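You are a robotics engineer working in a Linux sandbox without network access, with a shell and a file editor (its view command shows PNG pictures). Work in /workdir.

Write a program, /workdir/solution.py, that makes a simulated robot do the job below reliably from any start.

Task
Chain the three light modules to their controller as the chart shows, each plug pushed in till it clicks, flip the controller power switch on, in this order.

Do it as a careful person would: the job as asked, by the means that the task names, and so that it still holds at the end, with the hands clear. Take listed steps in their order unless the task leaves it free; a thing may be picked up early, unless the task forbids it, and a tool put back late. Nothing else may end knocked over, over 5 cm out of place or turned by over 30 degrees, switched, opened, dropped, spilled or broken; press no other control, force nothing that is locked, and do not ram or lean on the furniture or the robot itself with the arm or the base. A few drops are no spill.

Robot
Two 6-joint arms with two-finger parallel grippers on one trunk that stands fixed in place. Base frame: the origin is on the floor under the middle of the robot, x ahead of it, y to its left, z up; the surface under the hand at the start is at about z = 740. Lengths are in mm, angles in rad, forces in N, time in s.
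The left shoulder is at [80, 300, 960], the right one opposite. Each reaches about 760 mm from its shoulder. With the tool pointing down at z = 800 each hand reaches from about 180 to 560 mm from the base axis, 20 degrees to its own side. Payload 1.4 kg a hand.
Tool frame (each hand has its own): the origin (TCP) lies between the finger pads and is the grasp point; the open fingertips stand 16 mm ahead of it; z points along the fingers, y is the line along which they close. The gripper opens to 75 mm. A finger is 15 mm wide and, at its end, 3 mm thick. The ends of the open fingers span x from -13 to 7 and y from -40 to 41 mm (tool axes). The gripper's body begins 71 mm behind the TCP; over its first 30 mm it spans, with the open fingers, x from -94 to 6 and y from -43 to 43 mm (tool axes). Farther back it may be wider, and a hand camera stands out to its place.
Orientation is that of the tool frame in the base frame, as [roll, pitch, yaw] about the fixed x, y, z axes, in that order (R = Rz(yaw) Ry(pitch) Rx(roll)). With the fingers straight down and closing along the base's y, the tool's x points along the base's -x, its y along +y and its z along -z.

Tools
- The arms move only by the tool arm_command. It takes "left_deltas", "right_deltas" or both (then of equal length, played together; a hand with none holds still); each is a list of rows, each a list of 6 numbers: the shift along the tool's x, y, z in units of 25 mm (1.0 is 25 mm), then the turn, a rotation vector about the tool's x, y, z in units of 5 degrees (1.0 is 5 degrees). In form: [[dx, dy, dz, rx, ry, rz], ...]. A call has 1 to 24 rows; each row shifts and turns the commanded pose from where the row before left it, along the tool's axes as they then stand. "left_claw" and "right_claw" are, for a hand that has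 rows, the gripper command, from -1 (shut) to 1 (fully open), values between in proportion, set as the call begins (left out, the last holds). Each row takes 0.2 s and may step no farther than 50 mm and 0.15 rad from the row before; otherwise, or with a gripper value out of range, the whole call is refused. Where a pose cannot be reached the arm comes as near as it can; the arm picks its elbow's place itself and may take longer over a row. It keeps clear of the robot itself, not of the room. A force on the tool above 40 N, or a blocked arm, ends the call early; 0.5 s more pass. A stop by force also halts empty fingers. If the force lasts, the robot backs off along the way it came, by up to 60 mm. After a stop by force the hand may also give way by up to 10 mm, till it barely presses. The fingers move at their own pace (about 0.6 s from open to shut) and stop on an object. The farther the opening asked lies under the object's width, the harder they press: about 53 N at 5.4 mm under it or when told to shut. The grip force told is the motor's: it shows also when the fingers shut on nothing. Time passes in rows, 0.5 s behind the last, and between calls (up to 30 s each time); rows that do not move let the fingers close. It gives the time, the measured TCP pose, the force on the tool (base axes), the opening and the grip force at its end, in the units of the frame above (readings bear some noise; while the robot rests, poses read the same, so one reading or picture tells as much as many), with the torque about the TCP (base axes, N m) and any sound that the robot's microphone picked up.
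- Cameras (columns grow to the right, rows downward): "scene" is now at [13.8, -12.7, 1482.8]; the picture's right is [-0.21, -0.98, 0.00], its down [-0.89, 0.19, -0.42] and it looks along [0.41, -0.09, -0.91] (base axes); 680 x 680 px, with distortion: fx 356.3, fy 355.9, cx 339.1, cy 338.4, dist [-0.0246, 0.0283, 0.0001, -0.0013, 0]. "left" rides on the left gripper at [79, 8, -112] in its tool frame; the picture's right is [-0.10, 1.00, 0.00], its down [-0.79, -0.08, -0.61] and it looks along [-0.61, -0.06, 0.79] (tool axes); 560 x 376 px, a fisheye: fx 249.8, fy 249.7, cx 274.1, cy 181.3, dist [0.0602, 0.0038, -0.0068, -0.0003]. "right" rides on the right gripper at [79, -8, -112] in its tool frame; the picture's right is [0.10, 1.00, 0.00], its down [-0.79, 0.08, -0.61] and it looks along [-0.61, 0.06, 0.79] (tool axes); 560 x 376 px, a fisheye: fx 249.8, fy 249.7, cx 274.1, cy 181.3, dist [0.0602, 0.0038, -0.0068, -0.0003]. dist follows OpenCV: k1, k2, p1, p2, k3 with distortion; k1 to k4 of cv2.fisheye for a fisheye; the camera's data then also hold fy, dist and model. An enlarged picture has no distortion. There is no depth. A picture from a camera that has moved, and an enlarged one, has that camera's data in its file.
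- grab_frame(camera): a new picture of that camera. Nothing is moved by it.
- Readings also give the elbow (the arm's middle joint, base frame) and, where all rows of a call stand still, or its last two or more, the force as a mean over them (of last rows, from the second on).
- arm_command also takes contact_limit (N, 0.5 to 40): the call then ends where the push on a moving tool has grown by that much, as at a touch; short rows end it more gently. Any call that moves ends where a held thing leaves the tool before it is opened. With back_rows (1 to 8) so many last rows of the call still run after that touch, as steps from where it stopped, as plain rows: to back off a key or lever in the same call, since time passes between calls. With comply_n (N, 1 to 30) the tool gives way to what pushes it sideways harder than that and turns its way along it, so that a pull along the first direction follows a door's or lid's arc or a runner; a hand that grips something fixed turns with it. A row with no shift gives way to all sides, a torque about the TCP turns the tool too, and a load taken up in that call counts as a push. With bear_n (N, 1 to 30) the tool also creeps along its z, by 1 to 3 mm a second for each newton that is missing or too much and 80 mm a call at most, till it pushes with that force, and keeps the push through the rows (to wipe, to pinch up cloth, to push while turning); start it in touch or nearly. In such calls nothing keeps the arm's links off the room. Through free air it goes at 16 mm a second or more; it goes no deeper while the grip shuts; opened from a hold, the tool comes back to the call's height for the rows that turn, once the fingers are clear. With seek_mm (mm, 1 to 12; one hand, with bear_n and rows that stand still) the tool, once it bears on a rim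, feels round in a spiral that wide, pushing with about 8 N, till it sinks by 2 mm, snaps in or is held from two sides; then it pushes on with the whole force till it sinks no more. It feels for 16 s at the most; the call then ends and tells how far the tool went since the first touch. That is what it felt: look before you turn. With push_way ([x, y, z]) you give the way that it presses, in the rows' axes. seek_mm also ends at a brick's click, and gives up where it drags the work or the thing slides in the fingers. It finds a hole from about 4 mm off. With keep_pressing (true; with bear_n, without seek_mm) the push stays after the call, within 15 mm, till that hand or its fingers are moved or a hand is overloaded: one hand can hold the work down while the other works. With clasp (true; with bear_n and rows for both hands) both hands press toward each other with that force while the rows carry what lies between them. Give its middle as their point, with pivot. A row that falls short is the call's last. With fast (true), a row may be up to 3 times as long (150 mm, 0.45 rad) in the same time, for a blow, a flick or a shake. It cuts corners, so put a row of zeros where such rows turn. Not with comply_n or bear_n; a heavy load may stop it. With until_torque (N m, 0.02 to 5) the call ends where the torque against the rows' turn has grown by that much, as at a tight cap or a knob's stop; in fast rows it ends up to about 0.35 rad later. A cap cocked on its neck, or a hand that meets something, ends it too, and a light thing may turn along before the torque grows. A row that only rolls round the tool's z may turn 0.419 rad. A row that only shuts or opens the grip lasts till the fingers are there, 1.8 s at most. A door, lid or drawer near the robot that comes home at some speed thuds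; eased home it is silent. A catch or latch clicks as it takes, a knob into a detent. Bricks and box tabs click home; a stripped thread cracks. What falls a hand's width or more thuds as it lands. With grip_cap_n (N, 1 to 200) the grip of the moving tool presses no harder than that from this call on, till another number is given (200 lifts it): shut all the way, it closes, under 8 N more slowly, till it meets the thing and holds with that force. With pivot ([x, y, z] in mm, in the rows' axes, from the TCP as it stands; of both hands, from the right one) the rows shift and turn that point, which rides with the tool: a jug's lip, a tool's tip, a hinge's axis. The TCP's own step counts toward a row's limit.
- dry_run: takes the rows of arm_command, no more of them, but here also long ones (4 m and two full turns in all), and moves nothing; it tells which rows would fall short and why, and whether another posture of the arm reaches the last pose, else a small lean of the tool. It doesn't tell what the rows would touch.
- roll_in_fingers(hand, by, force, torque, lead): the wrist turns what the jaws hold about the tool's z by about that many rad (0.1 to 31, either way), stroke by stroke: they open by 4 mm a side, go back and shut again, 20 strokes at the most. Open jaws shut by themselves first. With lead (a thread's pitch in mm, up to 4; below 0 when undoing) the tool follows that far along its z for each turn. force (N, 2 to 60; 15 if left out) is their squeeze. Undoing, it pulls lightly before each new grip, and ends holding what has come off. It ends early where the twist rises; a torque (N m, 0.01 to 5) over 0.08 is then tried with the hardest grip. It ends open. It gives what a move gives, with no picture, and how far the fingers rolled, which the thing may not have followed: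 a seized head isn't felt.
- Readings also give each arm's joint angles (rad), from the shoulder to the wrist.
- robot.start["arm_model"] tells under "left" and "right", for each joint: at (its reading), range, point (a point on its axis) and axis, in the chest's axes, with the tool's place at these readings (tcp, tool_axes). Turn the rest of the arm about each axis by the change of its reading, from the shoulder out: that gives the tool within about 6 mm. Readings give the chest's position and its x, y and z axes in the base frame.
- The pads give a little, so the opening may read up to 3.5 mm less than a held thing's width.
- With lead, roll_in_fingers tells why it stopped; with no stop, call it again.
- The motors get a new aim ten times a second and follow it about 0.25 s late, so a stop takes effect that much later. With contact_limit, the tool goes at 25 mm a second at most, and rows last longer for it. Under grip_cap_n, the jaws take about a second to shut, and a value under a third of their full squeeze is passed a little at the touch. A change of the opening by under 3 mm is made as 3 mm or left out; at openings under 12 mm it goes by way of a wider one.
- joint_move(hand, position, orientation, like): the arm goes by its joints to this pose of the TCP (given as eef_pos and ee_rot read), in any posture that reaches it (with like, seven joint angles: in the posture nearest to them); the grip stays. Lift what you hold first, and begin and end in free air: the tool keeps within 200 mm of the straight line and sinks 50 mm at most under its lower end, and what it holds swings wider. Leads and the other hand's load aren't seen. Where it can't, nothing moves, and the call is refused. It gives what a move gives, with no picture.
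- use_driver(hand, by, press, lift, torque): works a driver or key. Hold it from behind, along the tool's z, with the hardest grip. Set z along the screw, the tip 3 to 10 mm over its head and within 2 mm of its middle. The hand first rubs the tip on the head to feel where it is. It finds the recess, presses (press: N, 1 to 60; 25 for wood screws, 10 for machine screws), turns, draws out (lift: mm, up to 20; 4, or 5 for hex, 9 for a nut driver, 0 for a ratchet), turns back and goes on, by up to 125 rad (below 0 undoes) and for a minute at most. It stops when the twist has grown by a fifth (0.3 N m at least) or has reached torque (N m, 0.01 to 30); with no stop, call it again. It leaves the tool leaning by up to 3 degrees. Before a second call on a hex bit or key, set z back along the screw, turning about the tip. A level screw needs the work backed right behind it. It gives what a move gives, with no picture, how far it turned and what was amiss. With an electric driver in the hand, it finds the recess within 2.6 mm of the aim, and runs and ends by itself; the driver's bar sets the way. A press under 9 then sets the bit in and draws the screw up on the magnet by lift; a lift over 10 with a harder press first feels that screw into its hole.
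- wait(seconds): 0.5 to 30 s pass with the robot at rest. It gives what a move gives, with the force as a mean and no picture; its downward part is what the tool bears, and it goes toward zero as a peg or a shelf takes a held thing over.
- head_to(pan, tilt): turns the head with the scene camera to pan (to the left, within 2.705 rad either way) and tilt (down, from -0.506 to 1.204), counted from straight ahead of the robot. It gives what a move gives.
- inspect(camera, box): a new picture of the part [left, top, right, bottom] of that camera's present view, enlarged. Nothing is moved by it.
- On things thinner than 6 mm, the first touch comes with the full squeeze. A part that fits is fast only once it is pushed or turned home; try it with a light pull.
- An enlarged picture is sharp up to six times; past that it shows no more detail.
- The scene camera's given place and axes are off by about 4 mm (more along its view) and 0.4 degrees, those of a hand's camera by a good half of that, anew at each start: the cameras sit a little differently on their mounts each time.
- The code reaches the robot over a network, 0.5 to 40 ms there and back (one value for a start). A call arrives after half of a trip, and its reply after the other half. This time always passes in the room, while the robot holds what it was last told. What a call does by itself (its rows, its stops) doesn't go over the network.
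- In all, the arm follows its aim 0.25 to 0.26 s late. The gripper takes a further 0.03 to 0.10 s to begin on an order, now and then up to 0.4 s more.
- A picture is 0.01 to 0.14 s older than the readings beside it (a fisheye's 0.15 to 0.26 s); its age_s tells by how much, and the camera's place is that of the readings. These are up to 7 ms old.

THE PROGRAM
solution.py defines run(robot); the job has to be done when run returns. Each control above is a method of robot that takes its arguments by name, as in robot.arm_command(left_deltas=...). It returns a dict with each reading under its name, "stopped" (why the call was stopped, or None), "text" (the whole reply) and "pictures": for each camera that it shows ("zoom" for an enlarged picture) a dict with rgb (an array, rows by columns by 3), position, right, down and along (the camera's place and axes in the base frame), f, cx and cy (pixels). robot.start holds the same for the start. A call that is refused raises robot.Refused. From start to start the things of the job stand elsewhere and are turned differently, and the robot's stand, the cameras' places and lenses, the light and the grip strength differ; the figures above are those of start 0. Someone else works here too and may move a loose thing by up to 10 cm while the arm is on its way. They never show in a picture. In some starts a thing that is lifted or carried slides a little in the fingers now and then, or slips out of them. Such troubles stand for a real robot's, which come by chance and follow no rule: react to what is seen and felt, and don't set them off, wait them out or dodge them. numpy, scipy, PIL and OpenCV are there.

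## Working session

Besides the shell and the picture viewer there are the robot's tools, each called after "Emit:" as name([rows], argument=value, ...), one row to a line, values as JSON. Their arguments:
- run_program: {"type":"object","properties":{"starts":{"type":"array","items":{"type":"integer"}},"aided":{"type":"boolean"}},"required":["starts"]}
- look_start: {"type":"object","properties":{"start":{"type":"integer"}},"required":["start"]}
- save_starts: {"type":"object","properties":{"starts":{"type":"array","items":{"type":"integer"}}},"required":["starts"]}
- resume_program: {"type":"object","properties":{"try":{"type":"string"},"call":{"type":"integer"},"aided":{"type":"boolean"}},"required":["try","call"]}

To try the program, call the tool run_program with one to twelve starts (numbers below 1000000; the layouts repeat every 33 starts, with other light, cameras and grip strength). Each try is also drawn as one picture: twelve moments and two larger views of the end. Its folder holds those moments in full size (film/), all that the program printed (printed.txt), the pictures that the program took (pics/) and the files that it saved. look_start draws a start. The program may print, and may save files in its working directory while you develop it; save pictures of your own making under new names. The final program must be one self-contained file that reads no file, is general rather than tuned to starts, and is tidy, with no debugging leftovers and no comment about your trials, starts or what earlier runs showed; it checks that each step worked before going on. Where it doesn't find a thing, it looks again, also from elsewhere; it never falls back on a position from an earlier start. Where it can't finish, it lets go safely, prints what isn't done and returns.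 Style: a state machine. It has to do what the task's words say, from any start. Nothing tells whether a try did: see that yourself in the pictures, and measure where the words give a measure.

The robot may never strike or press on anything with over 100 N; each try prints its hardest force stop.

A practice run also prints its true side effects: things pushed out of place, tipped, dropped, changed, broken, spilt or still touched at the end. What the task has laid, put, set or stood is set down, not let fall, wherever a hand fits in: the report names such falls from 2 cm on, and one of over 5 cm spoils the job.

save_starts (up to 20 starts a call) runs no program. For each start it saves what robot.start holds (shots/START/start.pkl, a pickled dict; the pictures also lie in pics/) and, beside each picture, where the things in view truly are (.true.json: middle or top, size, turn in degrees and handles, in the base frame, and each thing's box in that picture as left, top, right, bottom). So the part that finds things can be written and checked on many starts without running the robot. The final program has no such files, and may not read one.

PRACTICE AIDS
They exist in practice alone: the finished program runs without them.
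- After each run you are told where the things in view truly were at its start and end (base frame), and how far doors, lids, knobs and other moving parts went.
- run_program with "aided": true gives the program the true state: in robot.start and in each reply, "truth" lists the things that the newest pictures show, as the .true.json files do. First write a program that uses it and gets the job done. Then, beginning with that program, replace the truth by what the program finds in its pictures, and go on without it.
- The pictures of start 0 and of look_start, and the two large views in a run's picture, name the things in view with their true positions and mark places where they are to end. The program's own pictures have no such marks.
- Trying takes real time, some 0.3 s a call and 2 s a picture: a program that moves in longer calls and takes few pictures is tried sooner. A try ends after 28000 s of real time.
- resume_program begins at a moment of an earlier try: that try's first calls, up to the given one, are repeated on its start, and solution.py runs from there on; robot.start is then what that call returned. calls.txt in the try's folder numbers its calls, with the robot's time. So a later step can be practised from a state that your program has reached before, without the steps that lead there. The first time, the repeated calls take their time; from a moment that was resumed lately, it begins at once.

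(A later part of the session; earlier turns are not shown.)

```bash
cd /workdir && cat src/b_parts.py
```

```text
# ---------------------------------------------------------------- the plugs

def rounded_box(half, radius):
    arc = np.linspace(0, np.pi / 2, 4)
    octant = [[np.cos(u) * np.cos(v), np.sin(u) * np.cos(v), np.sin(v)] for v in arc[:-1] for u in arc] + [[0, 0, 1]]
    return ((np.array(half) - radius + radius * np.array(octant)) * cuboid(*[(-1, 1)] * 3)[:, None]).reshape(-1, 3)


def cone(*rings):
    angles = np.arange(24) * np.pi / 12
    return np.array([[x, radius * np.cos(a), radius * np.sin(a)] for x, radius in rings for a in angles])


BODY = rounded_box((14, 8, 7), 1.95)
BOOT = cone((-14, 5.12), (-24.1, 3.13))
LATCH = cuboid((0, 12.9), (-2.85, 2.85), (5, 7.64))
CORD_END = cone((-24.1, 2.5), (-45, 4.5))
TIP = 27.0              # from the middle of the body to the end of the metal tip
HOME_DEPTH = 12.9       # how far the tip is in its socket after the click
CORD_RADIUS = 2.3
COLOURS = ("yellow", "blue", "red")


def hull(pixels):
    return cv2.convexHull(pixels.astype(np.float32), returnPoints=False).ravel()


def sides(polygon):
    """The sides of a convex polygon and their outward normals."""
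    side = np.roll(polygon, -1, 0) - polygon
    normals = unit(side[:, ::-1] * [1, -1])
    return side, normals * np.sign(((polygon - polygon.mean(0)) * normals).sum(1))[:, None]


def plug_edges(picture, pose):
    """Points on the plug's coloured outline, with inward normals."""
    parts = []
    for solid in (BODY, BOOT, LATCH, CORD_END):
        pixels = picture.project(apply(pose, solid))
        order = hull(pixels)
        parts.append((solid[order], pixels[order], *sides(pixels[order])))
    points, normals = [], []
    for k, (solid, polygon, side, outward) in enumerate(parts[:3]):
        length = np.r_[0, np.cumsum(norm(side))]
        along = np.arange(1.5, length[-1], 3)
        i = np.searchsorted(length, along) - 1
        part = ((along - length[i]) / norm(side)[i])[:, None]
        pixels, keep = polygon[i] + part * side[i], np.ones(len(i), bool)
        for _, other, _, other_outward in parts[:k] + parts[k + 1:]:
            keep &= ((pixels[:, None] - other) * other_outward).sum(2).max(1) > 1
        points.append((solid[i] * (1 - part) + np.roll(solid, -1, 0)[i] * part)[keep])
        normals.append(-outward[i][keep])
    return np.vstack(points), np.vstack(normals)


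def centre_on_plug(picture, colour, guess, reach):
    """The guess shifted across the view, by up to reach, onto the best fitting coloured patch."""
    pixels = picture.project(apply(guess, BODY))
    corner = np.floor(pixels.min(0) - 0.12 * np.ptp(pixels, axis=0))
    template = np.full(np.ceil(1.24 * np.ptp(pixels, axis=0)).astype(int)[::-1] + 1, -0.5, np.float32)
    cv2.fillConvexPoly(template, np.round(pixels[hull(pixels)] - corner).astype(np.int32), 1)
    distance, pad = norm(guess[:3, 3] - picture.place), max(template.shape)
    score = cv2.matchTemplate(np.pad(colour_mask(picture.rgb, colour).astype(np.float32), pad), template, cv2.TM_CCORR)
    moves = np.moveaxis(np.indices(score.shape)[::-1], 0, -1) - pad - corner
    score[norm(moves) > reach * picture.focal[0] / distance] = -1
    move = moves[np.unravel_index(score.argmax(), score.shape)]
    return frame(guess[:3, :3], picture.place + distance * picture.ray(picture.project(guess[:3, 3]) + move))


def fit_plug(picture, colour, guess, reach, spread=(0.1, 10)):
    guess = centre_on_plug(picture, colour, guess, reach)
    view = (picture, colour_strength(picture.rgb, colour), plug_edges)
    return fit_edges([view], guess, guess[:3, 3], spread, (12, 8, 5, 3, 2, 2))


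# ---------------------------------------------------------------- the rail

LINKS = ((0, -115), (-205, -315), (-405, -515))     # y of the sockets LINE - A IN, A OUT - B IN, B OUT - C IN
LABELS = (-160, -360, -560)                         # y of the yellow labels A, B and C
LABEL_Z = 5.9
BENCH_Z = -36.0
BENCH_EDGE = -226.0
SWITCH = np.array([49.0, 60.0, 45.0])
BENCH_HEIGHT = 740.0


def rail_model():
    """Points on the edges of the sockets and labels, and the direction in which it gets brighter there."""
    sockets = [*itertools.chain(*LINKS), -605]
    rectangles = ([(y, 0, 6.53, 4.55, 1) for y in sockets] + [(y, 0, 10.6, 8.69, -1) for y in sockets[1:]]
                  + [(y, LABEL_Z, 13.07, 15.15, -1) for y in LABELS])
    rows = []
    for (y, z, wide, high, outward), side in itertools.product(rectangles, (-1, 1)):
        rows += [[0, y + side * wide, z + a, 0, side * outward, 0] for a in np.linspace(1 - high, high - 1, int(high * 1.3))]
        rows += [[0, y + a, z + side * high, 0, 0, side * outward] for a in np.linspace(1 - wide, wide - 1, int(wide * 1.3))]
    return np.hsplit(np.array(rows, float), 2)


RAIL_POINTS, RAIL_RISES = rail_model()


def rail_edges(picture, pose):
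    pixels = picture.project(apply(pose, RAIL_POINTS))
    along = picture.project(apply(pose, RAIL_POINTS + np.cross(RAIL_RISES, [0.5, 0, 0]))) - pixels
    across = picture.project(apply(pose, RAIL_POINTS + RAIL_RISES / 2)) - pixels
    normals = unit(along[:, ::-1] * [1, -1])
    return RAIL_POINTS, normals * np.sign((across * normals).sum(1))[:, None]


def search_rail(picture, guess, centre, reach):
    """The twist about the centre, across the view by up to reach, that lays the rail's edges best on the picture."""
    span = int(reach * picture.focal[0] / norm(centre - picture.place))
    grey, pad = cv2.GaussianBlur(colour_strength(picture.rgb, "grey"), (0, 0), 2.4), 2 * span + 1
    slopes = np.stack([np.pad(cv2.Sobel(grey, -1, *order) / 8, pad) for order in ((1, 0), (0, 1))], -1)
    sight, trials = unit(centre - picture.place), []
    for roll, farther in itertools.product(np.radians([-6, -4, -2, 0, 2, 4, 6]), (-10, 0, 10)):
        twist = np.r_[sight * roll, sight * farther]
        pose = nudged(guess, twist, centre)
        points, normals = rail_edges(picture, pose)
        pixels = picture.project(apply(pose, points))
        near, score = picture.holds(pixels, -span), np.zeros((span + 1, span + 1))
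        for (u, v), normal in zip(np.round(pixels[near][::2]).astype(int) + pad, normals[near][::2]):
            score += np.clip(slopes[v - span:v + span + 1:2, u - span:u + span + 1:2] @ normal, -4, 4)
        trials.append((score.max(), twist, 2 * np.array(np.unravel_index(score.argmax(), score.shape))[::-1] - span))
    _, twist, move = max(trials, key=lambda trial: trial[0])
    point = centre + twist[3:]
    twist[3:] = picture.place + norm(point - picture.place) * picture.ray(picture.project(point) + move) - centre
    return twist


def fit_rail(pictures, guess, centre, spread, reach=0):
    twist = search_rail(pictures[0], guess, centre, reach) if reach else None
    views = [(picture, colour_strength(picture.rgb, "grey"), rail_edges) for picture in pictures]
    return fit_edges(views, guess, centre, spread, (5, 4, 3, 2, 2), twist)


# ---------------------------------------------------------------- the bench from above

class TopView:
    """Pictures drawn onto the xy plane of a frame, one pixel a millimetre: rows run along x, columns along y."""

    def __init__(self, pictures, plane, xs, ys):
        self.plane, self.corner = plane, np.array([xs[0], ys[0]], float)
        grid = np.stack(np.meshgrid(np.arange(*xs), np.arange(*ys), [0], indexing="ij"), -1)[:, :, 0]
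        self.rgb = np.zeros(grid.shape, np.uint8)
        for picture in pictures:
            pixels = picture.project(apply(plane, grid)).astype(np.float32)
            seen = picture.holds(pixels)
            self.rgb[seen] = cv2.remap(picture.rgb, pixels, None, cv2.INTER_LINEAR)[seen]

    def blobs(self, mask, least, most=np.inf):
        return [middle[::-1] + self.corner for middle in blobs(mask, least, most)]

    def sample(self, image, points):
        cells = np.moveaxis(np.asarray(points)[..., :2] - self.corner, -1, 0)
        return ndimage.map_coordinates(image.astype(np.float32), cells, order=1, mode="nearest")


def find_rail(pictures):
    """The rail's pose from its three labels, or None."""
    height = BENCH_HEIGHT - BENCH_Z
    view = TopView(pictures, shift(z=height + LABEL_Z), (300, 750), (-750, 550))
    yellow = cv2.morphologyEx(colour_mask(view.rgb, "yellow").astype(np.uint8), cv2.MORPH_CLOSE, disc(11))
    trials = []
    for a, b, c in itertools.permutations(view.blobs(cv2.morphologyEx(yellow, cv2.MORPH_OPEN, disc(9)), 200, 1100), 3):
        heading = bearing(a - c) - 90
        if abs(norm(a - c) - (LABELS[0] - LABELS[2])) < 20 and norm(a + c - 2 * b) < 16 and abs(heading) < 30:
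            middle = np.r_[(a + b + c) / 3, height]
            trials.append(fit_rail(pictures, shift(*middle) @ turn("z", heading) @ shift(y=-LABELS[1]), middle, (0.002, 2)))
    rail, share = max(trials, key=lambda trial: trial[1], default=(None, 0))
    return rail if share > 0.35 else None


class Lead:
    """A lead as a top view shows it: plugs as (x, y, heading in degrees) and the cord's line, in the rail frame."""

    def __init__(self, view, colour):
        self.view, self.colour = view, colour
        self.mask = colour_mask(view.rgb, colour)
        bodies = cv2.morphologyEx(self.mask.astype(np.uint8), cv2.MORPH_OPEN, disc(11))
        self.plugs = [np.r_[middle, self.heading(middle)] for middle in view.blobs(bodies, 150)]

    def heading(self, middle):
        angles = np.radians(np.arange(0, 360, 2))
        rays = middle - np.c_[np.cos(angles), np.sin(angles)][:, None] * np.arange(10, 36)[:, None]
        cover = ndimage.gaussian_filter1d(self.view.sample(self.mask, rays).mean(1), 2, mode="wrap")
        return wrap(np.degrees(angles[cover.argmax()]))

    def cord(self, start, end):
        """The cord's line between two points, a point each millimetre; it bridges what other things hide."""
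        cost = 1 + 60 * (1 - cv2.GaussianBlur(self.mask.astype(np.float32), (0, 0), 1.5)) ** 4
        index = np.arange(cost.size).reshape(cost.shape)
        pairs = [(index[:-1], index[1:], 1), (index[:, :-1], index[:, 1:], 1),
                 (index[:-1, :-1], index[1:, 1:], 2 ** 0.5), (index[:-1, 1:], index[1:, :-1], 2 ** 0.5)]
        a, b, length = (np.concatenate([np.broadcast_to(pair[i], pair[0].shape).ravel() for pair in pairs]) for i in range(3))
        graph = sparse.csr_matrix((length * (cost.flat[a] + cost.flat[b]), (a, b)), (cost.size, cost.size))
        first, last = (index[tuple(np.clip(np.round(p[:2] - self.view.corner), 0, np.array(cost.shape) - 1).astype(int))]
                       for p in (start, end))
        _, previous = dijkstra(graph, directed=False, indices=last, return_predecessors=True)
        path = [first]
        while path[-1] != last:
            path.append(previous[path[-1]])
        line = ndimage.gaussian_filter1d(np.c_[np.unravel_index(path, cost.shape)] + self.view.corner, 3, axis=0, mode="nearest")
        along = np.r_[0, np.cumsum(norm(np.diff(line, axis=0)))]
        return np.stack([np.interp(np.arange(along[-1] + 1), along, line[:, i]) for i in range(2)], 1)
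```

```bash
cd /workdir && cat src/c_arm.py src/d_plan.py
```

```text
# ---------------------------------------------------------------- the arms

STIFFNESS = np.array([80, 80, 80, 10, 10, 10]) * 1000.0     # of the joints, N mm / rad
PARK = np.array([-1.1, 0.2, 1.85, 1.1, 1.57, 0.0])          # joint angles that leave the bench in plain view
JOINT_MARGIN = 0.08
ELBOW_LEAST = 0.6
FULL_OPENING = 75.0


class Kinematics:
    def __init__(self, model, chest):
        self.used = [i for i, axis in enumerate(model["axis"]) if np.any(axis)]
        self.rest = np.array(model["at"], float)[self.used]
        self.points = apply(chest, np.array(model["point"])[self.used])
        self.axes = unit(np.array(model["axis"], float)[self.used]) @ chest[:3, :3].T
        self.low, self.high = (np.array(model["range"], float)[self.used] + [JOINT_MARGIN, -JOINT_MARGIN]).T
        self.low[2] = ELBOW_LEAST
        self.tool = chest @ frame(Rotation.from_matrix(np.transpose(model["tool_axes"])).as_matrix(), model["tcp"])
        wrist = self.points[5] + self.axes[5] * ((self.points[4] - self.points[5]) @ self.axes[5])
        self.wrist = apply(inverse(self.tool), wrist)
        self.shoulder = self.points[1] - self.points[0]
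        self.links = norm(np.diff([*self.points[1:4], wrist], axis=0))
        self.rest_angles = self.angles(self.tool)
        self.senses = np.sign(self.angles(self.forward(self.rest + 0.1)[0]) - self.rest_angles)

    def forward(self, joints):
        """The tool's pose and its Jacobian (shift, then turn)."""
        pose, axes, points = np.eye(4), [], []
        for point, axis, turned in zip(self.points, self.axes, rotation(self.axes * (joints - self.rest)[:, None])):
            axes.append(pose[:3, :3] @ axis)
            points.append(apply(pose, point))
            pose = pose @ frame(turned, point - turned @ point)
        pose = pose @ self.tool
        return pose, np.c_[np.cross(axes, pose[:3, 3] - points), axes].T

    def inverse(self, goal, joints):
        for _ in range(30):
            pose, jacobian = self.forward(joints)
            miss = np.r_[goal[:3, 3] - pose[:3, 3], rotvec(goal[:3, :3] @ pose[:3, :3].T)]
            if norm(miss[:3]) < 1e-2 and norm(miss[3:]) < 1e-4:
                return joints
            step = np.linalg.lstsq(jacobian, miss, rcond=None)[0]
            joints = joints + step * min(1, 0.5 / abs(step).max())
        return None

    def angles(self, goal):
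        """The arm's angles for a pose in closed form, with the elbow up, each from a zero of its own."""
        upper, fore, hand = self.links
        x, y, z = goal[:3, :3] @ self.wrist + goal[:3, 3] - self.points[0]
        base = math.atan2(y, x)
        c, s = math.cos(base), math.sin(base)
        axes = np.array([[c, s, 0], [-s, c, 0], [0, 0, 1]]) @ goal[:3, :3]
        pitch = math.atan2(axes[0, 2], axes[2, 2]) % (2 * math.pi)
        out = math.hypot(x, y) - self.shoulder[0] - hand * math.sin(pitch)
        up = z - self.shoulder[2] - hand * math.cos(pitch)
        elbow = math.acos(max(-1, min(1, (out ** 2 + up ** 2 - upper ** 2 - fore ** 2) / (2 * upper * fore))))
        lift = math.atan2(out, up) - math.atan2(fore * math.sin(elbow), upper + fore * math.cos(elbow))
        return np.array([base, lift, elbow, pitch - lift - elbow, math.asin(axes[1, 2]), math.atan2(axes[1, 0], axes[1, 1])])

    def posture(self, goal):
        return self.rest + self.senses * (self.angles(goal) - self.rest_angles)

    def reaches(self, poses):
        """Whether the joints keep clear of their limits at all the poses."""
        return all(((joints > self.low) & (joints < self.high)).all() for joints in map(self.posture, poses))


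class Hand:
    def __init__(self, robot, side):
        self.robot, self.side, self.reply = robot, side, robot.start
        chest = frame(Rotation.from_matrix(np.transpose(robot.start["chest axes"])).as_matrix(), robot.start["chest position"])
        self.arm = Kinematics(robot.start["arm_model"][side], chest)
        self.aim = self.pose
        self.camera = Picture(robot.start["pictures"][side]).moved(inverse(self.pose))
        self.parked = False

    def reading(self, name):
        return self.reply[f"{self.side}_{name}"]

    @property
    def pose(self):
        return frame(Rotation.from_euler("xyz", self.reading("ee_rot")).as_matrix(), self.reading("eef_pos"))

    @property
    def joints(self):
        return np.array(self.reading("joint angles"), float)[self.arm.used]

    def heard(self):
        return " ".join(line for line in self.reply["text"].splitlines() if line.startswith("heard"))

    def follow(self, poses, opening=None):
        """Sends the aim through the poses, one a row. Gives False if the arm was stopped or fell short."""
        self.parked = False
        claw = {} if opening is None else {f"{self.side}_claw": 2 * opening / FULL_OPENING - 1}
        for first in range(0, len(poses), 24):
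            rows = []
            for pose in poses[first:first + 24]:
                step, self.aim = inverse(self.aim) @ pose, pose
                rows.append(np.r_[step[:3, 3] / 25, np.degrees(rotvec(step)) / 5].tolist())
            self.reply = self.robot.arm_command(**{f"{self.side}_deltas": rows}, **claw)
            if self.reply["stopped"] or "out of reach" in self.reply["text"]:
                self.aim = self.pose
                return False
        return True

    @staticmethod
    def rows(path, step):
        """Poses along path(0..1), no farther apart than the step and a row's largest turn."""
        count = 1
        while True:
            poses = [path(part) for part in np.linspace(0, 1, count + 1)]
            steps = [inverse(a) @ b for a, b in zip(poses, poses[1:])]
            excess = max(max(norm(s[:3, 3]) / step, norm(rotvec(s)) / 0.14) for s in steps)
            if excess <= 1:
                return poses[1:]
            count = int(np.ceil(count * excess))

    def line(self, *goals, step=30, opening=None):
        poses = [self.aim]
        for goal in goals:
            start = poses[-1]
            poses += self.rows(lambda part: between(start, goal, part), step)
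        return self.follow(poses[1:], opening)

    def swing(self, joints, step=45, opening=None):
        """Goes by the joints to a posture."""
        start = self.arm.inverse(self.aim, self.joints)
        start = self.joints if start is None else start
        path = lambda part: self.arm.forward(start + (joints - start) * (1 - np.cos(np.pi * part)) / 2)[0]
        return self.follow(self.rows(path, step), opening)

    def correct(self, goal, step=5):
        """Moves the aim by what the measured pose lacks of the goal."""
        return self.line(goal @ inverse(self.pose) @ self.aim, step=step)

    def set_opening(self, opening):
        self.follow([self.aim] * 3, opening)

    def look(self, point, half):
        box = self.camera.moved(self.pose).box_round(point, half)
        return Picture(self.robot.inspect(camera=self.side, box=box)["pictures"]["zoom"])


# ---------------------------------------------------------------- planning, in the bench frame (the rail frame at bench level)

PLUG_GRASP = shift(-8, 0, 10.5) @ tool(0, 38)       # the tool in the plug frame
PLUG_Z = 7.0
HANG = 190.0            # from the middle of the cord to the tips
SPREAD = 38.0           # from the middle line of a laid lead to each plug
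CARRY_CLEARANCE = 42.0
RAIL_TOP = 88.0
BENCH_SPAN = (-790, 290)


def gripper_points():
    corners = np.array([[6.5, 14, 16], [-6, 14, 16], [-53, 25, -33], [-73, 43, -42], [-94, 43, -71], [-94, 43, -110]])
    edge = np.vstack([np.linspace(a, b, 5) for a, b in zip(corners, corners[1:])])
    rest = [[6, 43, -71], [6, 30, -35], [94, 23, -97], [94, 23, -127]]
    return np.vstack([edge, rest]) * np.array([[[1, 1, 1]], [[1, -1, 1]]])


GRIPPER = gripper_points().reshape(-1, 3)


def clears_rail(pose, margin=10.0, top=RAIL_TOP):
    x, _, z = apply(pose, GRIPPER).T
    return not np.any((x > -margin) & (z < top + margin))


def direction(degrees):
    return np.array([math.cos(math.radians(degrees)), math.sin(math.radians(degrees))])


class Spot:
    """A place to lay a lead: the point between its tips, the way they face, and how unwelcome the place is."""

    def __init__(self, tips, facing, cost=0.0, spread=SPREAD):
        self.tips, self.facing, self.cost, self.spread = np.array(tips, float), facing, cost, spread

    def places(self, behind, across):
        return self.tips + cuboid(behind, across, [0])[:, :2] @ [-direction(self.facing), direction(self.facing + 90)]

    def plugs(self):
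        return self.places(np.arange(5, 55, 8), (-self.spread, self.spread))

    def whole(self):
        return self.places(np.arange(0, HANG, 8), (-self.spread, 0, self.spread))

    def hold(self):
        return Hold(self.places([HANG - 8], [0])[0], self.facing, HANG)


class Hold:
    """A point to pinch a cord at, the side to which the latches will face when it hangs, and how far it will hang."""

    def __init__(self, point, facing, hang, cost=0.0):
        self.point, self.facing, self.hang, self.cost = point, facing, hang, cost


def spots_before(y, spread=SPREAD):
    """Spots from which plugs can be taken to the sockets round y."""
    return [Spot([-25 - 0.6 * abs(facing), y + aside], facing, 0.6 * abs(aside) + 1.5 * abs(facing), spread)
            for aside in (0, -25, 25, -50, 50) for facing in (0, -15, 15, -30, 30)]


def spare_spots():
    ys = np.arange(*BENCH_SPAN, 25)
    spots = [Spot([-25, y], 0) for y in ys]
    spots += [Spot([x, y], facing, 30) for x in (-130, -160) for y in ys for facing in (90, -90)]
    return [spot for spot in spots if BENCH_SPAN[0] < spot.whole()[:, 1].min() and spot.whole()[:, 1].max() < BENCH_SPAN[1]]


class Carry:
    """One hand's way of lifting a lead by its cord and laying it down on a spot, latches up."""

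    LEAN_COSTS = {12: 0, 0: 5, -15: 15, 24: 20, 36: 60}

    def __init__(self, hand, bench, hold, side, lean):
        self.hand, self.bench, self.hold, self.heading, self.lean = hand, bench, hold, hold.facing + side, lean
        self.cost = hold.cost + self.LEAN_COSTS[lean]
        self.shoulder = apply(inverse(bench), hand.arm.points[0])[:2]
        self.grasp = self.pose(hold.point, 0, self.heading, 0)
        self.lift = self.transit = self.lay = self.spot = None

    def pose(self, point, height, heading, bank):
        """The fingertips at a point; the tool banks away from the shoulder about the cord, for reach."""
        bank *= math.sin(math.radians(bearing(point - self.shoulder) - heading))
        return (self.bench @ shift(*point, height) @ turn("z", heading) @ turn("x", bank) @ tool(0, self.lean)
                @ shift(-min(6, max(-6, self.lean / 4)), 0, -16))

    def can_grasp(self):
        return self.hand.arm.reaches([self.grasp, shift(z=70) @ self.grasp]) and clears_rail(inverse(self.bench) @ self.grasp)

    def route(self, spot, bank):
        """Lays out the lift, the transit and the laying down. Gives whether the arm can follow them."""
        hang, ahead, least = self.hold.hang, direction(spot.facing), wrap(spot.facing - self.hold.facing)
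        top, heading = hang + CARRY_CLEARANCE, self.heading + least
        if not self.hand.arm.reaches([self.pose(spot.tips, hang - 8, heading, bank)]):
            return False
        first, last = np.minimum(self.hold.point, [-90, np.inf]), spot.tips - 45 * ahead
        self.spot = spot
        self.lift = [self.pose(self.hold.point, 40, self.heading, 0), self.pose(first, top, self.heading, bank)]
        self.lay = [self.pose(spot.tips - 35 * ahead, hang + 8, heading, bank)]
        self.lay += [self.pose(spot.tips - (hang - 8) * math.sin(a) * ahead, 14 + (hang - 22) * math.cos(a), heading,
                               bank * (0.5 + 0.5 * math.cos(a))) for a in np.linspace(0, math.pi / 2, 7)]
        for swing in (least, least - math.copysign(360, least)):
            self.transit = [self.pose(first + part * (last - first), top, self.heading + part * swing, bank)
                            for part in np.linspace(0, 1, 7)[1:]]
            if self.hand.arm.reaches(self.transit + self.lift + self.lay + [between(*self.lift, 0.5)]):
                return clears_rail(inverse(self.bench) @ self.lay[-1])
        return False


def carries(hands, bench, holds, spots):
    """The possible carries from the holds to the spots, the most welcome first."""
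    grasps = [Carry(*way) for way in itertools.product(hands, [bench], holds, (90, -90), Carry.LEAN_COSTS)]
    options = itertools.product(filter(Carry.can_grasp, grasps), spots, (0, 25, 45, 60))
    for carry, spot, bank in sorted(options, key=lambda o: o[0].cost + o[1].cost + 0.3 * o[2]):
        if carry.route(spot, bank):
            yield carry


def plan_carry(hands, bench, holds, goals, stops):
    """A carry to one of the goals, else to a stop from which a second carry gets there; or None."""
    direct = next(carries(hands, bench, holds, goals), None)
    if direct:
        return direct
    onward = [stop for stop in stops if next(carries(hands, bench, [stop.hold()], goals), None)]
    return next(carries(hands, bench, holds, onward), None)
```

```bash
cd /workdir && cat dev/t12.py; echo ------; cat dev/t9.py; echo ------; cat dev/exp.py
```

```text
import pickle
np.set_printoptions(precision=1,suppress=True,linewidth=200)
def survey(robot,cam):
    return [Picture(robot.inspect(camera='scene',box=cam.box(cuboid((260,640),(y-210,y+210),(740,))))['pictures']['zoom']) for y in (300,-80,-460)]
def st(h,tag): print(tag,h.side,h.reply['clock'],h.pose[:3,3],'lag',h.pose[:3,3]-h.aim[:3,3],'op',h.reading('opening'),h.reading('grip_force'),h.reading('force'),h.reply['stopped'],h.heard())
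def carry(robot,cam,hands,rail,lead,y,k):
    bench=rail@shift(z=BENCH_Z); line=lead.cord(*lead.plugs); i=len(line)//2; p=line[i]; t=bearing(line[i+8]-line[i-8])
    phi=bearing((lead.plugs[0]+lead.plugs[1])[:2]/2-p); phi=t+90 if abs(wrap(t+90-phi))<90 else t-90
    best=[]
    for h in hands:
        for hd in (t,t+180):
            for lean in (0,15,30):
                G=bench@shift(*p)@tool(hd,lean)@shift(-4*(lean>0),0,-16)
                up=shift(z=215)@G; rot=lambda a,x,z: bench@shift(x,y,z)@tool(hd-phi,lean)@shift(-4*(lean>0),0,-16)
                lay=[rot(0,-30,215)]+[rot(0,-30-180*np.sin(a),10+170*np.cos(a)) for a in np.linspace(0,np.pi/2,7)]
                path=[G,up,between(up,lay[0],.5)]+lay
                best.append((h.arm.room_along(path),h,G,path,hd,lean))
    print([(round(b[0],2),b[1].side[0],round(b[4]),b[5]) for b in best if b[0]>0])
    room,h,G,path,hd,lean=max(best,key=lambda b:min(b[0],.2)-b[5]*.001)
    if room<0: print('no reach'); return
    h.swing(h.arm.posture(shift(z=120)@G),opening=24); h.line(shift(z=40)@G); st(h,'hover')
    P=apply(bench,[*p,CORD_RADIUS]); pic=h.look(P,50)
    m=colour_mask(pic.rgb,lead.colour); pts=pic.on_plane(np.argwhere(m)[:,::-1],bench@shift(z=CORD_RADIUS))
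    F=bench@shift(*p)@turn('z',hd); q=apply(inverse(F),pts); q=q[(abs(q[:,0])<8)&(abs(q[:,1])<25)]
    dy=np.median(q[:,1]); print('cord off',dy,len(q),q[:,1].std())
    D=F@shift(y=dy)@inverse(F); G=D@G
    h.correct(shift(z=15)@G,step=10); st(h,'low'); h.correct(shift(z=-15)@G,step=8); st(h,'down'); h.look(P,40)
    h.set_opening(0); st(h,'shut'); h.look(P,40)
    h.line(D@path[1],step=15); st(h,'up'); h.look(h.pose[:3,3]-[0,0,80],130)
    h.line(path[3],step=15); st(h,'over'); robot.wait(seconds=1); robot.inspect(camera='scene',box=cam.box_round(h.pose[:3,3]-[0,0,80],150)); h.look(h.pose[:3,3]-[0,0,80],130)
    h.line(*path[4:7],step=12); st(h,'half'); h.look(h.pose[:3,3]+[50,0,-80],130)
    h.line(*path[7:],step=12); st(h,'laid'); h.set_opening(30); h.line(shift(z=120)@h.aim); h.swing(PARK)
def run(robot):
    hands=[Hand(robot,h) for h in ('left','right')]
    for a in hands: a.swing(PARK)
    robot.head_to(pan=0,tilt=1.05); cam=Picture(robot.grab_frame(camera='scene')['pictures']['scene'])
    P=survey(robot,cam); rail=find_rail(P); ims=[]
    for k,(c,y) in enumerate((('red',130),('yellow',-57),('blue',-260),(None,0))):
        v=TopView(P,rail@shift(z=BENCH_Z+7),(-270,20),(-740,300)); ims.append(v.rgb[::-1,::-1]); cv2.imwrite('top.png',np.vstack(ims)[...,::-1])
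        if not c: break
        l=Lead(TopView(P,rail@shift(z=BENCH_Z+7),(-270,0),(-740,300)),c); print(c,l.plugs)
        if len(l.plugs)==2: carry(robot,cam,hands,rail,l,y,k)
        P=survey(robot,cam)
    print(' '*3000)
------
KJ=A([80,80,80,10,10,10.])
def run(robot):
    k=Kin(MODEL['right']); r=robot.wait(seconds=.5)
    def tcp(): p,R=pose(r,'right'); return T4(R,p)
    def qq(): return A(r['right_joint angles'])[k.k]
    def step(Ta,Tb):
        D=inv(Ta)@Tb; return [float(v) for v in np.r_[D[:3,3]/25,np.degrees(lg(D[:3,:3]))/5]]
    H=inv(T4(tool(0,40.3),[-7.5,0,11.5]))
    def goal(n,T,q):
        p,R,J=k.fk(q); P=T@H; tip=app(P,[27,0,0]); F=P[:3,0]*n; W=np.r_[F,np.cross(tip-T[:3,3],F)]
        qc=q+J.T@W/1000/KJ; pc,Rc,_=k.fk(qc); return T@inv(T4(R,p))@T4(Rc,pc),qc
    def say(tag,qc): print(tag,'t',r['clock'],'p',r['right_eef_pos'],'lag',np.round((qc-qq())*1000),'F',r['right_force'],r['stopped'],[l for l in r['text'].split('\n') if l.startswith('heard')])
    def ramp(ns,per,**kw):
        nonlocal r
        T=tcp();q=qq();aim=T; print('RAMP',ns[0],ns[1],ns[-1],per,kw)
        for i in range(0,len(ns),per):
            rr=[]
            for n in ns[i:i+per]:
                G,qc=goal(n,T,q); rr.append(step(aim,G)); aim=G
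            r=robot.arm_command(right_deltas=rr,**kw); say(n,qc)
            if r['stopped']: return
        rr=[]
        for n in np.linspace(n,0,8)[1:]:
            G,qc=goal(n,T,q); rr.append(step(aim,G)); aim=G
        r=robot.arm_command(right_deltas=rr); say('back',qc)
    ramp([4,8,10]+list(np.arange(11,25,1.)),1)
    ramp(list(np.arange(1,25,1.)),24)
    ramp(list(np.arange(4,25,4.)),24)
    ramp(list(np.arange(4,25,4.)),1)
    print(r['text'])
    print(' '*3000)
------
A=np.array
def plugs(r,k='y'): return [(t['centre'],t.get('yaw'),t.get('tilt'),t.get('foot_top_z')) for t in r['truth'] if 'plug' in t['name'] and t['name'][0]==k]
GR=T4(tool(0,38),[-8,0,10.5])
class X(Arm):
    quiet=False
    def tcp(a): p,Q=pose(a.r,a.h); return T4(Q,p)
    def to(a,T,**k): return a.go(T[:3,3],T[:3,:3],**k)
    def by(a,T,**k): return a.to(T@inv(a.tcp())@T4(a.cR,a.cp),**k)
    def show(a,tag=''):
        if not a.quiet: Arm.show(a,tag)
    def pick(a,t,col):
        Rp=Rz(np.radians(t['yaw']+90)); P=T4(Rp,A(t['centre'])-Rp[:,0]*1.5)
        a.to(P@sh(0,0,90)@GR,claw=-.1)
        for up in (50,15):
            a.to(P@sh(0,0,up)@GR,step=15)
            c=a.zoom(P[:3,3],35)['pictures']['zoom']
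            P,q,C=fit_plug(c,col,snap(c,col,P),[.06]*3+[10]*3)
        a.by(P@GR,step=5)
        c=a.zoom(P[:3,3],35)['pictures']['zoom']
        P,q,C=fit_plug(c,col,snap(c,col,P),[.06]*3+[10]*3); print('tcp in plug',d6(inv(P)@a.tcp()@inv(T4(GR[:3,:3],[0,0,0]))),q)
        a.go(a.cp,claw=-1); a.H=inv(a.tcp())@P; a.col=col; a.P0=P
    def inhand(a):
        P=a.tcp()@a.H; c=a.zoom(P[:3,3]+P[:3,0]*8,35)['pictures']['zoom']
        P,q,C=fit_plug(c,a.col,snap(c,a.col,P),[.1]*3+[5]*3); a.H=inv(a.tcp())@P
        a.hq=d6(inv(a.H)@inv(T4(GR[:3,:3],[0,0,0]))),q; return c,P
```

```bash
cd /workdir && cat dev/t7.py; echo ------; cat dev/o4.py; echo -----; cat dev/base.py; echo; cat dev/mont.py; cat mk 2>/dev/null
```

```text
KJ=A([80,80,80,10,10,10.])
def run(robot):
    log=[];mv=[]
    L=X(robot,'left',log);a=X(robot,'right',log); a.quiet=True
    tr=robot.start['truth']
    sw=[t for t in tr if 'switch' in t['name']][0]['centre']; rail=sh(sw[0]-49,sw[1]-60,776)
    t=[t for t in tr if t['name']=='yellow plug'][0]
    a.go([400,-200,880],tool(40,0)); a.pick(t,'yellow')
    T0=T4(a.cR,a.cp); c0=a.P0[:3,3]
    a.to(sh(0,0,20)@T0,step=8)
    for k in range(1,4): a.to(nudge(T0,A([0,0,np.radians(-30*k),0,0,20]),c0+[100,0,0]),step=12)
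    S=sh(0,SOCK['AIN'],0); a.quiet=False
    a.to(rail@S@sh(-27-30,0,5)@inv(a.H),step=10)
    rng=60;n=0
    def meas():
        nonlocal rail,rng
        r=a.zoom(app(rail@S,[0,-30,0]),100); w=r['pictures']['zoom']; c,P=a.inhand()
        rail,q,C=fit_face([w,c],rail,app(rail@S,[0,0,0]),[.06]*3+[10]*3,rng); rng=16
        print('   TIP',d6(inv(rail@S)@P@sh(27)),q,a.hq[0],plugs(r)[:1]); draw(c,'d%02d.png'%len(log),P,rail)
        return inv(rail@S)@P@sh(27)
    for gap in (20,14,8,4):
        meas(); a.by(rail@S@sh(-27-gap,0,0)@inv(a.H),step=3)
    meas()
    for i in range(3): a.go(a.cp+rail[:3,0]*4,step=2)
    meas()
    k=Kin(robot.start['arm_model']['right'])
    if MODE=='bear':
        way=[float(v) for v in a.cR.T@rail[:3,0]]
        for n in (10,20,30):
            a.r=robot.arm_command(right_deltas=[[0]*6]*12,bear_n=n,push_way=way); a.show(); print(a.r['right_wrist_torque'],a.r['right_joint angles']); meas()
    else:
        q0=A(a.r['right_joint angles'])[k.k]; T=a.tcp(); 
        for n in (5,10,15,20,25,30,35):
            q=A(a.r['right_joint angles'])[k.k]; p,R,J=k.fk(q); Tn=a.tcp()
            tip=app(Tn@a.H,[27,0,0]); F=rail[:3,0]*n; W=np.r_[F,np.cross(tip-Tn[:3,3],F)]
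            Td=rail@S@sh(-27,0,0)@inv(a.H); Td[:3,3]+=tip-app(Td@a.H,[27,0,0])
            off=T4(R,p)@inv(Tn); Tm=off@Td
            qd=k.ik(Tm[:3,3],Tm[:3,:3],q)
            qc=qd+J.T@W/1000/KJ; pc,Rc,_=k.fk(qc)
            print('n',n,'dq',(qc-q)*1000)
            a.to(inv(off)@T4(Rc,pc),step=5); print('   lag',(qc-A(a.r['right_joint angles'])[k.k])*1000,'tau',J.T@np.r_[a.r['right_force'],A(a.r['right_wrist_torque'])*1000]/1000); meas()
            if a.r['stopped']: break
    print(a.r['text'])
    print(' '*3000)
------
import glob,pickle,time,json
for f in sorted(glob.glob('src/[abcd]_*.py')): exec(open(f).read())
np.set_printoptions(precision=0,suppress=True,linewidth=200)
class Rb: pass
rb=Rb(); rb.start=pickle.load(open('shots/14/start.pkl','rb'))
H=[Hand(rb,s) for s in ('left','right')]

def desc(c): return 'None' if c is None else '%s(%d,%d,%d)L%d d%d'%(c.hand.side[0],*c.spot.tips,c.spot.facing,c.lean,c.hold.hang-HANG)
def holds(p,f): return [Hold(p+50*direction(f)-50*direction(f+np.degrees(d/50)),f+np.degrees(d/50),HANG+abs(d),1.5*abs(d)) for d in (0,15,-15,30,-30,45,-45,60,-60)]
for s in range(33):
    T={}
    for f in glob.glob('shots/%d/pics/*.true.json'%s):
        j=json.load(open(f)); j=j if isinstance(j,list) else [v for v in j.values() if isinstance(v,list)][0]
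        for t in j: T[t['name'],tuple(t['centre'])]=t
    sw=[t for t in T.values() if 'switch' in t['name']]
    if not sw: continue
    sw=sw[0]['centre']; bench=shift(sw[0]-49,sw[1]-60,740); out='%d %s'%(s,sw[:2]); t0=time.time()
    for c,link in zip(COLOURS,LINKS):
        P=[t for t in T.values() if t['name']==c+' plug']
        if len(P)<2: out+=' | ?'; continue

        f=P[0]['yaw']+90; p=apply(inverse(bench),np.mean([t['centre'] for t in P],0))[:2]-150*direction(f); hs=holds(p,f); goals=spots_before(np.mean(link))
        if c=='red' and p[1]<40:
            k=plan_carry(H,bench,hs,[g for g in spare_spots() if g.whole()[:,1].min()>45],[]); out+=' | aside '+desc(k)
            if k: hs=[k.spot.hold()]
        k=plan_carry(H,bench,hs,goals,spare_spots()); out+=' | '+c[0]+' '+desc(k)+('' if k is None or k.spot in goals else ' RELAY')
    print(out,round(time.time()-t0,1))
-----
import numpy as np, pickle, cv2
from scipy.spatial.transform import Rotation as Rot
np.set_printoptions(precision=2,suppress=True,linewidth=200)
def rv(v): return Rot.from_rotvec(v).as_matrix()
def lg(R): return Rot.from_matrix(R).as_rotvec()
def Rz(a): return rv([0,0,a])
def Ry(a): return rv([0,a,0])
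DOWN=np.diag([-1.,1.,-1.])
def tool(heading,pitch): return Rz(np.radians(heading))@Ry(-np.radians(pitch))@DOWN
def pose(r,h): return np.array(r[h+'_eef_pos'],float),Rot.from_euler('xyz',r[h+'_ee_rot']).as_matrix()
def fk(model,q):
    R=np.eye(3);t=np.zeros(3)
    for p,a,q0,qi in zip(model['point'],model['axis'],model['at'],q):
        a=np.array(a);p=np.array(p)
        if not a.any(): continue
        Ri=rv(a/np.linalg.norm(a)*(qi-q0)); t=t+R@(p-Ri@p); R=R@Ri
    return R@np.array(model['tcp'])+t+[0,0,960],R@np.array(model['tool_axes']).T
def rows(p0,R0,p1,R1,step=30,ang=0.12):
    w=lg(R0.T@R1); n=int(max(1,np.ceil(np.linalg.norm(p1-p0)/step),np.ceil(np.linalg.norm(w)/ang)))
    out=[];R=R0
    for i in range(n):
        out.append(list(R.T@(p1-p0)/n/25)+list(np.degrees(w/n)/5)); R=R@rv(w/n)
    return [[float(x) for x in r] for r in out]
def axes(c): return np.array([c['right'],c['down'],c['along']],float)
def proj(c,P):
    X=(np.asarray(P,float)-c['position'])@axes(c).T
    x,y=X[...,0]/X[...,2],X[...,1]/X[...,2]
    m=c.get('model'); d=c.get('dist')
    if m=='fisheye':
        r=np.hypot(X[...,0],X[...,1])+1e-9; t=np.arctan2(r,X[...,2]); s=t*(1+d[0]*t**2+d[1]*t**4+d[2]*t**6+d[3]*t**8)/r; x,y=X[...,0]*s,X[...,1]*s
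    elif m=='radial':
        r2=x*x+y*y; k=1+d[0]*r2+d[1]*r2**2+d[4]*r2**3
        x,y=x*k+2*d[2]*x*y+d[3]*(r2+2*x*x),y*k+d[2]*(r2+2*y*y)+2*d[3]*x*y
    return np.stack([c['f']*x+c['cx'],c.get('fy',c['f'])*y+c['cy']],-1)
def back(c,uv,ax,val):
    uv=np.asarray(uv,float)
    d=np.stack([(uv[...,0]-c['cx'])/c['f'],(uv[...,1]-c['cy'])/c['f'],np.ones(uv.shape[:-1])],-1)@axes(c)
    return c['position']+d*((val-c['position'][ax])/d[...,ax])[...,None]
class Arm:
    def __init__(s,robot,h,log):
        s.robot,s.h,s.log=robot,h,log; s.r=robot.start
        s.cp,s.cR=pose(s.r,h)
        c=s.r['pictures'][h]; s.cam=c
        s.camp=s.cR.T@(c['position']-s.cp); s.camR=axes(c)@s.cR
    def go(s,p,R=None,claw=None,step=30,**k):
        p=np.array(p,float); R=s.cR if R is None else R
        rr=rows(s.cp,s.cR,p,R,step)
        if claw is not None: k[s.h+'_claw']=claw
        for i in range(0,len(rr),24):
            s.r=s.robot.arm_command(**{s.h+'_deltas':rr[i:i+24]},**k)
        s.cp,s.cR=p,R
        s.show(); return s.r
    def show(s,tag=''):
        q,Q=pose(s.r,s.h);h=s.h;r=s.r
        extra=[l for l in r['text'].split('\n') if not l.startswith(('left','right','chest','head','clock'))]
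        print(tag,h[0],'t',r['clock'],'at',q,'err',q-s.cp,np.degrees(lg(Q@s.cR.T)),'F',r[h+'_force'],'op',r[h+'_opening'],r[h+'_grip_force'],r['stopped'],extra)
    def view(s):
        p,R=pose(s.r,s.h); A=s.camR@R.T
        return dict(s.cam,position=p+R@s.camp,right=A[0],down=A[1],along=A[2])
    def zoom(s,P,half,tag=''):
        c=s.view(); u=proj(c,P); k=c['f']*half/np.linalg.norm(P-c['position'])
        box=[max(0,u[0]-k),max(0,u[1]-k),min(560,u[0]+k),min(376,u[1]+k)]
        r=s.robot.inspect(camera=s.h,box=[int(b) for b in box])
        s.log.append(dict(tag=tag,hand=s.h,pic=r['pictures']['zoom'],pose=pose(s.r,s.h),q=s.r[s.h+'_joint angles'],op=s.r[s.h+'_opening'],truth=r.get('truth'),box=box))
        return r
    def frame(s,tag=''):
        r=s.robot.grab_frame(camera=s.h)
        s.log.append(dict(tag=tag,hand=s.h,pic=r['pictures'][s.h],pose=pose(s.r,s.h),q=s.r[s.h+'_joint angles'],op=s.r[s.h+'_opening'],truth=r.get('truth')))
        return r
def szoom(robot,cam,P,half,log,tag=''):
    u=proj(cam,P); k=cam['f']*half/np.linalg.norm(np.array(P)-cam['position'])
    r=robot.inspect(camera='scene',box=[int(b) for b in (u[0]-k,u[1]-k,u[0]+k,u[1]+k)])
    log.append(dict(tag=tag,hand='scene',pic=r['pictures']['zoom'],truth=r.get('truth')))
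    return r
class Kin:
    def __init__(s,m):
        k=[i for i,a in enumerate(m['axis']) if any(a)]; s.k=k
        s.at=np.array(m['at'])[k]; s.P=np.array(m['point'])[k]+[0,0,960]; A=np.array(m['axis'])[k]; s.A=A/np.linalg.norm(A,axis=1)[:,None]
        s.rng=np.array(m['range'])[k]; s.tcp=np.array(m['tcp'])+[0,0,960]; s.R0=Rot.from_matrix(np.array(m['tool_axes']).T).as_matrix()
    def fk(s,q):
        R=np.eye(3);t=np.zeros(3);A=[];P=[]
        for p,a,Ri in zip(s.P,s.A,rv(s.A*(q-s.at)[:,None])):
            A.append(R@a);P.append(R@p+t); t=t+R@(p-Ri@p);R=R@Ri
        p=R@s.tcp+t;A=np.array(A)
        return p,R@s.R0,np.vstack([np.cross(A,p-np.array(P)).T,A.T])
    def ik(s,p,R,q):
        q=np.array(q,float)
        for i in range(40):
            a,B,J=s.fk(q); e=np.r_[p-a,lg(R@B.T)]
            if abs(e[:3]).max()<1e-3 and abs(e[3:]).max()<1e-5: return q
            d=np.linalg.lstsq(J,e,rcond=None)[0]; q=q+d*min(1,.5/abs(d).max())
        return None

import sys
from PIL import Image, ImageDraw
def mont(files,out,cols=3,scale=1.0):
    ims=[Image.open(f).convert('RGB') for f in files]
    if scale!=1: ims=[i.resize((int(i.width*scale),int(i.height*scale)),Image.LANCZOS) for i in ims]
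    w=max(i.width for i in ims);h=max(i.height for i in ims)
    W=Image.new('RGB',(w*min(cols,len(ims)),h*((len(ims)+cols-1)//cols)))
    for k,i in enumerate(ims):
        ImageDraw.Draw(i).text((3,3),files[k].split('/')[-1],fill=(255,255,0))
        W.paste(i,((k%cols)*w,(k//cols)*h))
    W.save(out)
if __name__=='__main__':
    mont(sys.argv[3:],'/workdir/v/m.png',int(sys.argv[1]),float(sys.argv[2]))
```

View /workdir/start0/pics/000_scene.png

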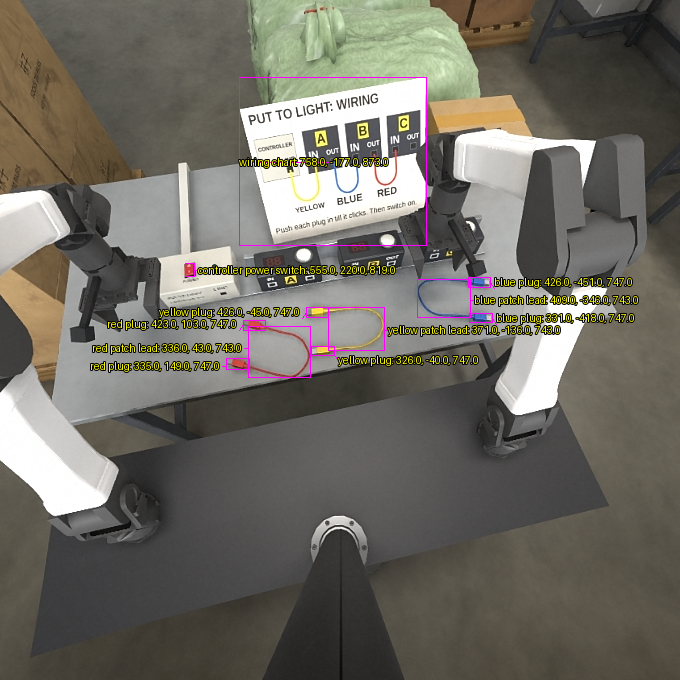

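```bash
cd /workdir && ls runs/ runs/016_start0 runs/016_start0/pics | head -120; cat runs/016_start0/printed.txt | head -60; cat runs/016_start0/calls.txt | head -30
```

```text
runs/:
003_start30
004_start30
005_start30
006_start0
007_start0
008_start14
008_start19
009_start14
010_start14
011_start14
012_start14
012_start47
012_start80
013_start47
014_start1
014_start13
014_start17
014_start2
014_start21
014_start24
014_start27
014_start3
014_start31
014_start32
014_start5
014_start8
015_start0
015_start13
015_start19
015_start21
015_start26
015_start30
016_start0
016_start21

runs/016_start0:
calls.txt
film
film.png
pics
printed.txt
solution.py
top.png

runs/016_start0/pics:
000_left.json
000_left.png
000_right.json
000_right.png
000_scene.json
000_scene.png
005_scene.json
005_scene.png
006_zoom.json
006_zoom.png
007_zoom.json
007_zoom.png
008_zoom.json
008_zoom.png
012_zoom.json
012_zoom.png
015_zoom.json
015_zoom.png
018_zoom.json
018_zoom.png
020_zoom.json
020_zoom.png
024_zoom.json
024_zoom.png
025_zoom.json
025_zoom.png
027_zoom.json
027_zoom.png
035_zoom.json
035_zoom.png
036_zoom.json
036_zoom.png
037_zoom.json
037_zoom.png
038_zoom.json
038_zoom.png
039_zoom.json
039_zoom.png
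040_zoom.json
040_zoom.png
044_zoom.json
044_zoom.png
047_zoom.json
047_zoom.png
050_zoom.json
050_zoom.png
052_zoom.json
052_zoom.png
056_zoom.json
056_zoom.png
057_zoom.json
057_zoom.png
059_zoom.json
059_zoom.png
067_zoom.json
067_zoom.png
068_zoom.json
068_zoom.png
069_zoom.json
069_zoom.png
red [array([-82.5, -59.7,  62. ]), array([-171.5,  -14.1,   62. ])]
[(np.float64(0.03), 'l', 330, 0), (np.float64(0.07), 'l', 330, 15), (np.float64(0.02), 'l', 330, 30)]
hover left 14.7 [312.1  -7.2 805.2] lag [ 3.5 -4.   8.5] op 24.1 0.0 [1.9, -2.1, 0.9] None 
cord off -13.769184488131856 1557 1.4367526565698223
low left 16.1 [299.9 -12.1 768.5] lag [ 1.5 -1.   5.2] op 24.1 0.0 [-0.9, 2.0, 1.2] None 
down left 17.5 [300.8 -13.9 761. ] lag [ 0.4  0.3 24.5] op 23.9 0.1 [-5.1, 7.1, 15.2] None 
shut left 18.8 [297.1 -21.  761.1] lag [-3.3 -6.8 24.6] op 2.9 52.5 [-4.9, 4.8, 14.2] None 
up left 22.6 [301.  -14.7 963.2] lag [-0.9  0.5 -8.5] op 2.9 53.1 [-0.1, 0.2, -2.6] None 
over left 28.0 [474.7 289.3 973.5] lag [-0.  -1.   2.6] op 2.8 52.5 [2.5, -0.6, -0.2] None 
half left 32.4 [384.4 291.2 912.8] lag [-0.4  1.1 -0.2] op 2.8 53.4 [5.7, -0.3, 1.2] None 
laid left 36.1 [297.7 291.1 769.7] lag [2.8 1.5 4. ] op 2.9 52.9 [-0.3, 0.4, 2.0] None 
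yellow [array([ -78.6, -209.3,   86. ]), array([-180.6, -211.1,   86. ])]
[]
no reach
blue [array([ -78. , -607.5, -108. ]), array([-172.7, -574.4, -108. ])]
[(np.float64(0.02), 'r', 354, 15), (np.float64(0.25), 'r', 354, 30)]
hover right 51.5 [ 423.  -295.4  802. ] lag [ 3.2 -0.1  4.9] op 24.1 0.0 [-0.3, -0.3, 2.5] None 
cord off 2.764778397436359 1290 1.4032756552762207
low right 52.9 [ 419.2 -293.2  771. ] lag [ 2.3 -0.7  3.7] op 24.1 0.0 [0.6, -1.4, 2.0] None 
down right 54.3 [ 420.7 -293.1  753.5] lag [ 2.9 -1.2 15.1] op 23.9 0.0 [-6.5, -1.9, 16.5] None 
shut right 55.7 [ 422.  -284.8  753.4] lag [ 4.2  7.1 15. ] op 1.3 52.9 [-7.0, 0.4, 15.3] None 
up right 59.4 [ 418.2 -290.7  961.5] lag [ -1.9   1.9 -10.6] op 0.6 52.8 [-1.0, 0.0, -3.1] None 
over right 62.8 [ 474.8 -108.8  972.1] lag [ 0.1 -4.3  0.5] op 0.4 53.0 [-9.9, -2.4, -3.6] None 
half right 67.2 [ 384.5 -103.8  910.3] lag [-0.2  0.9 -3.4] op 0.4 53.0 [4.9, 1.7, 0.4] None 
laid right 71.0 [ 297.2 -103.7  770.9] lag [2.4 1.5 4.5] op 0.6 52.2 [-0.7, 0.4, 3.5] None 
                                                                                                                                                                                                                                                                                                                                                                                                                                                                                                                                                                                                                                                                                                                                                                                                                                                                                                                                                                                                                                                                                                                                                                                                                                                                                                                                                                                                              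                                                                                                                                                                                                                                                                                                                                                                                                                                                                                                                                                                                                                                                                                                                                                                                                                                                                                                                                                                                                                                                                                                                                                                                                                                                                                                                                                                                                                                                                                                                                                                                                                                                                                                          
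1 3.2 s arm_command
2 6.3 s arm_command
3 7.5 s head_to
4 7.5 s grab_frame
5 7.6 s inspect
6 7.6 s inspect
7 7.6 s inspect
8 13.6 s arm_command
9 14.7 s arm_command
10 14.8 s inspect
11 16.1 s arm_command
12 17.5 s arm_command
13 17.5 s inspect
14 18.8 s arm_command
15 18.9 s inspect
16 22.6 s arm_command
17 22.6 s inspect
18 28.0 s arm_command
19 29.5 s wait
20 29.6 s inspect
21 29.6 s inspect
22 32.4 s arm_command
23 32.4 s inspect
24 36.1 s arm_command
25 37.5 s arm_command
26 39.0 s arm_command
27 44.4 s arm_command
28 46.3 s arm_command
29 46.3 s inspect
30 46.4 s inspect
```

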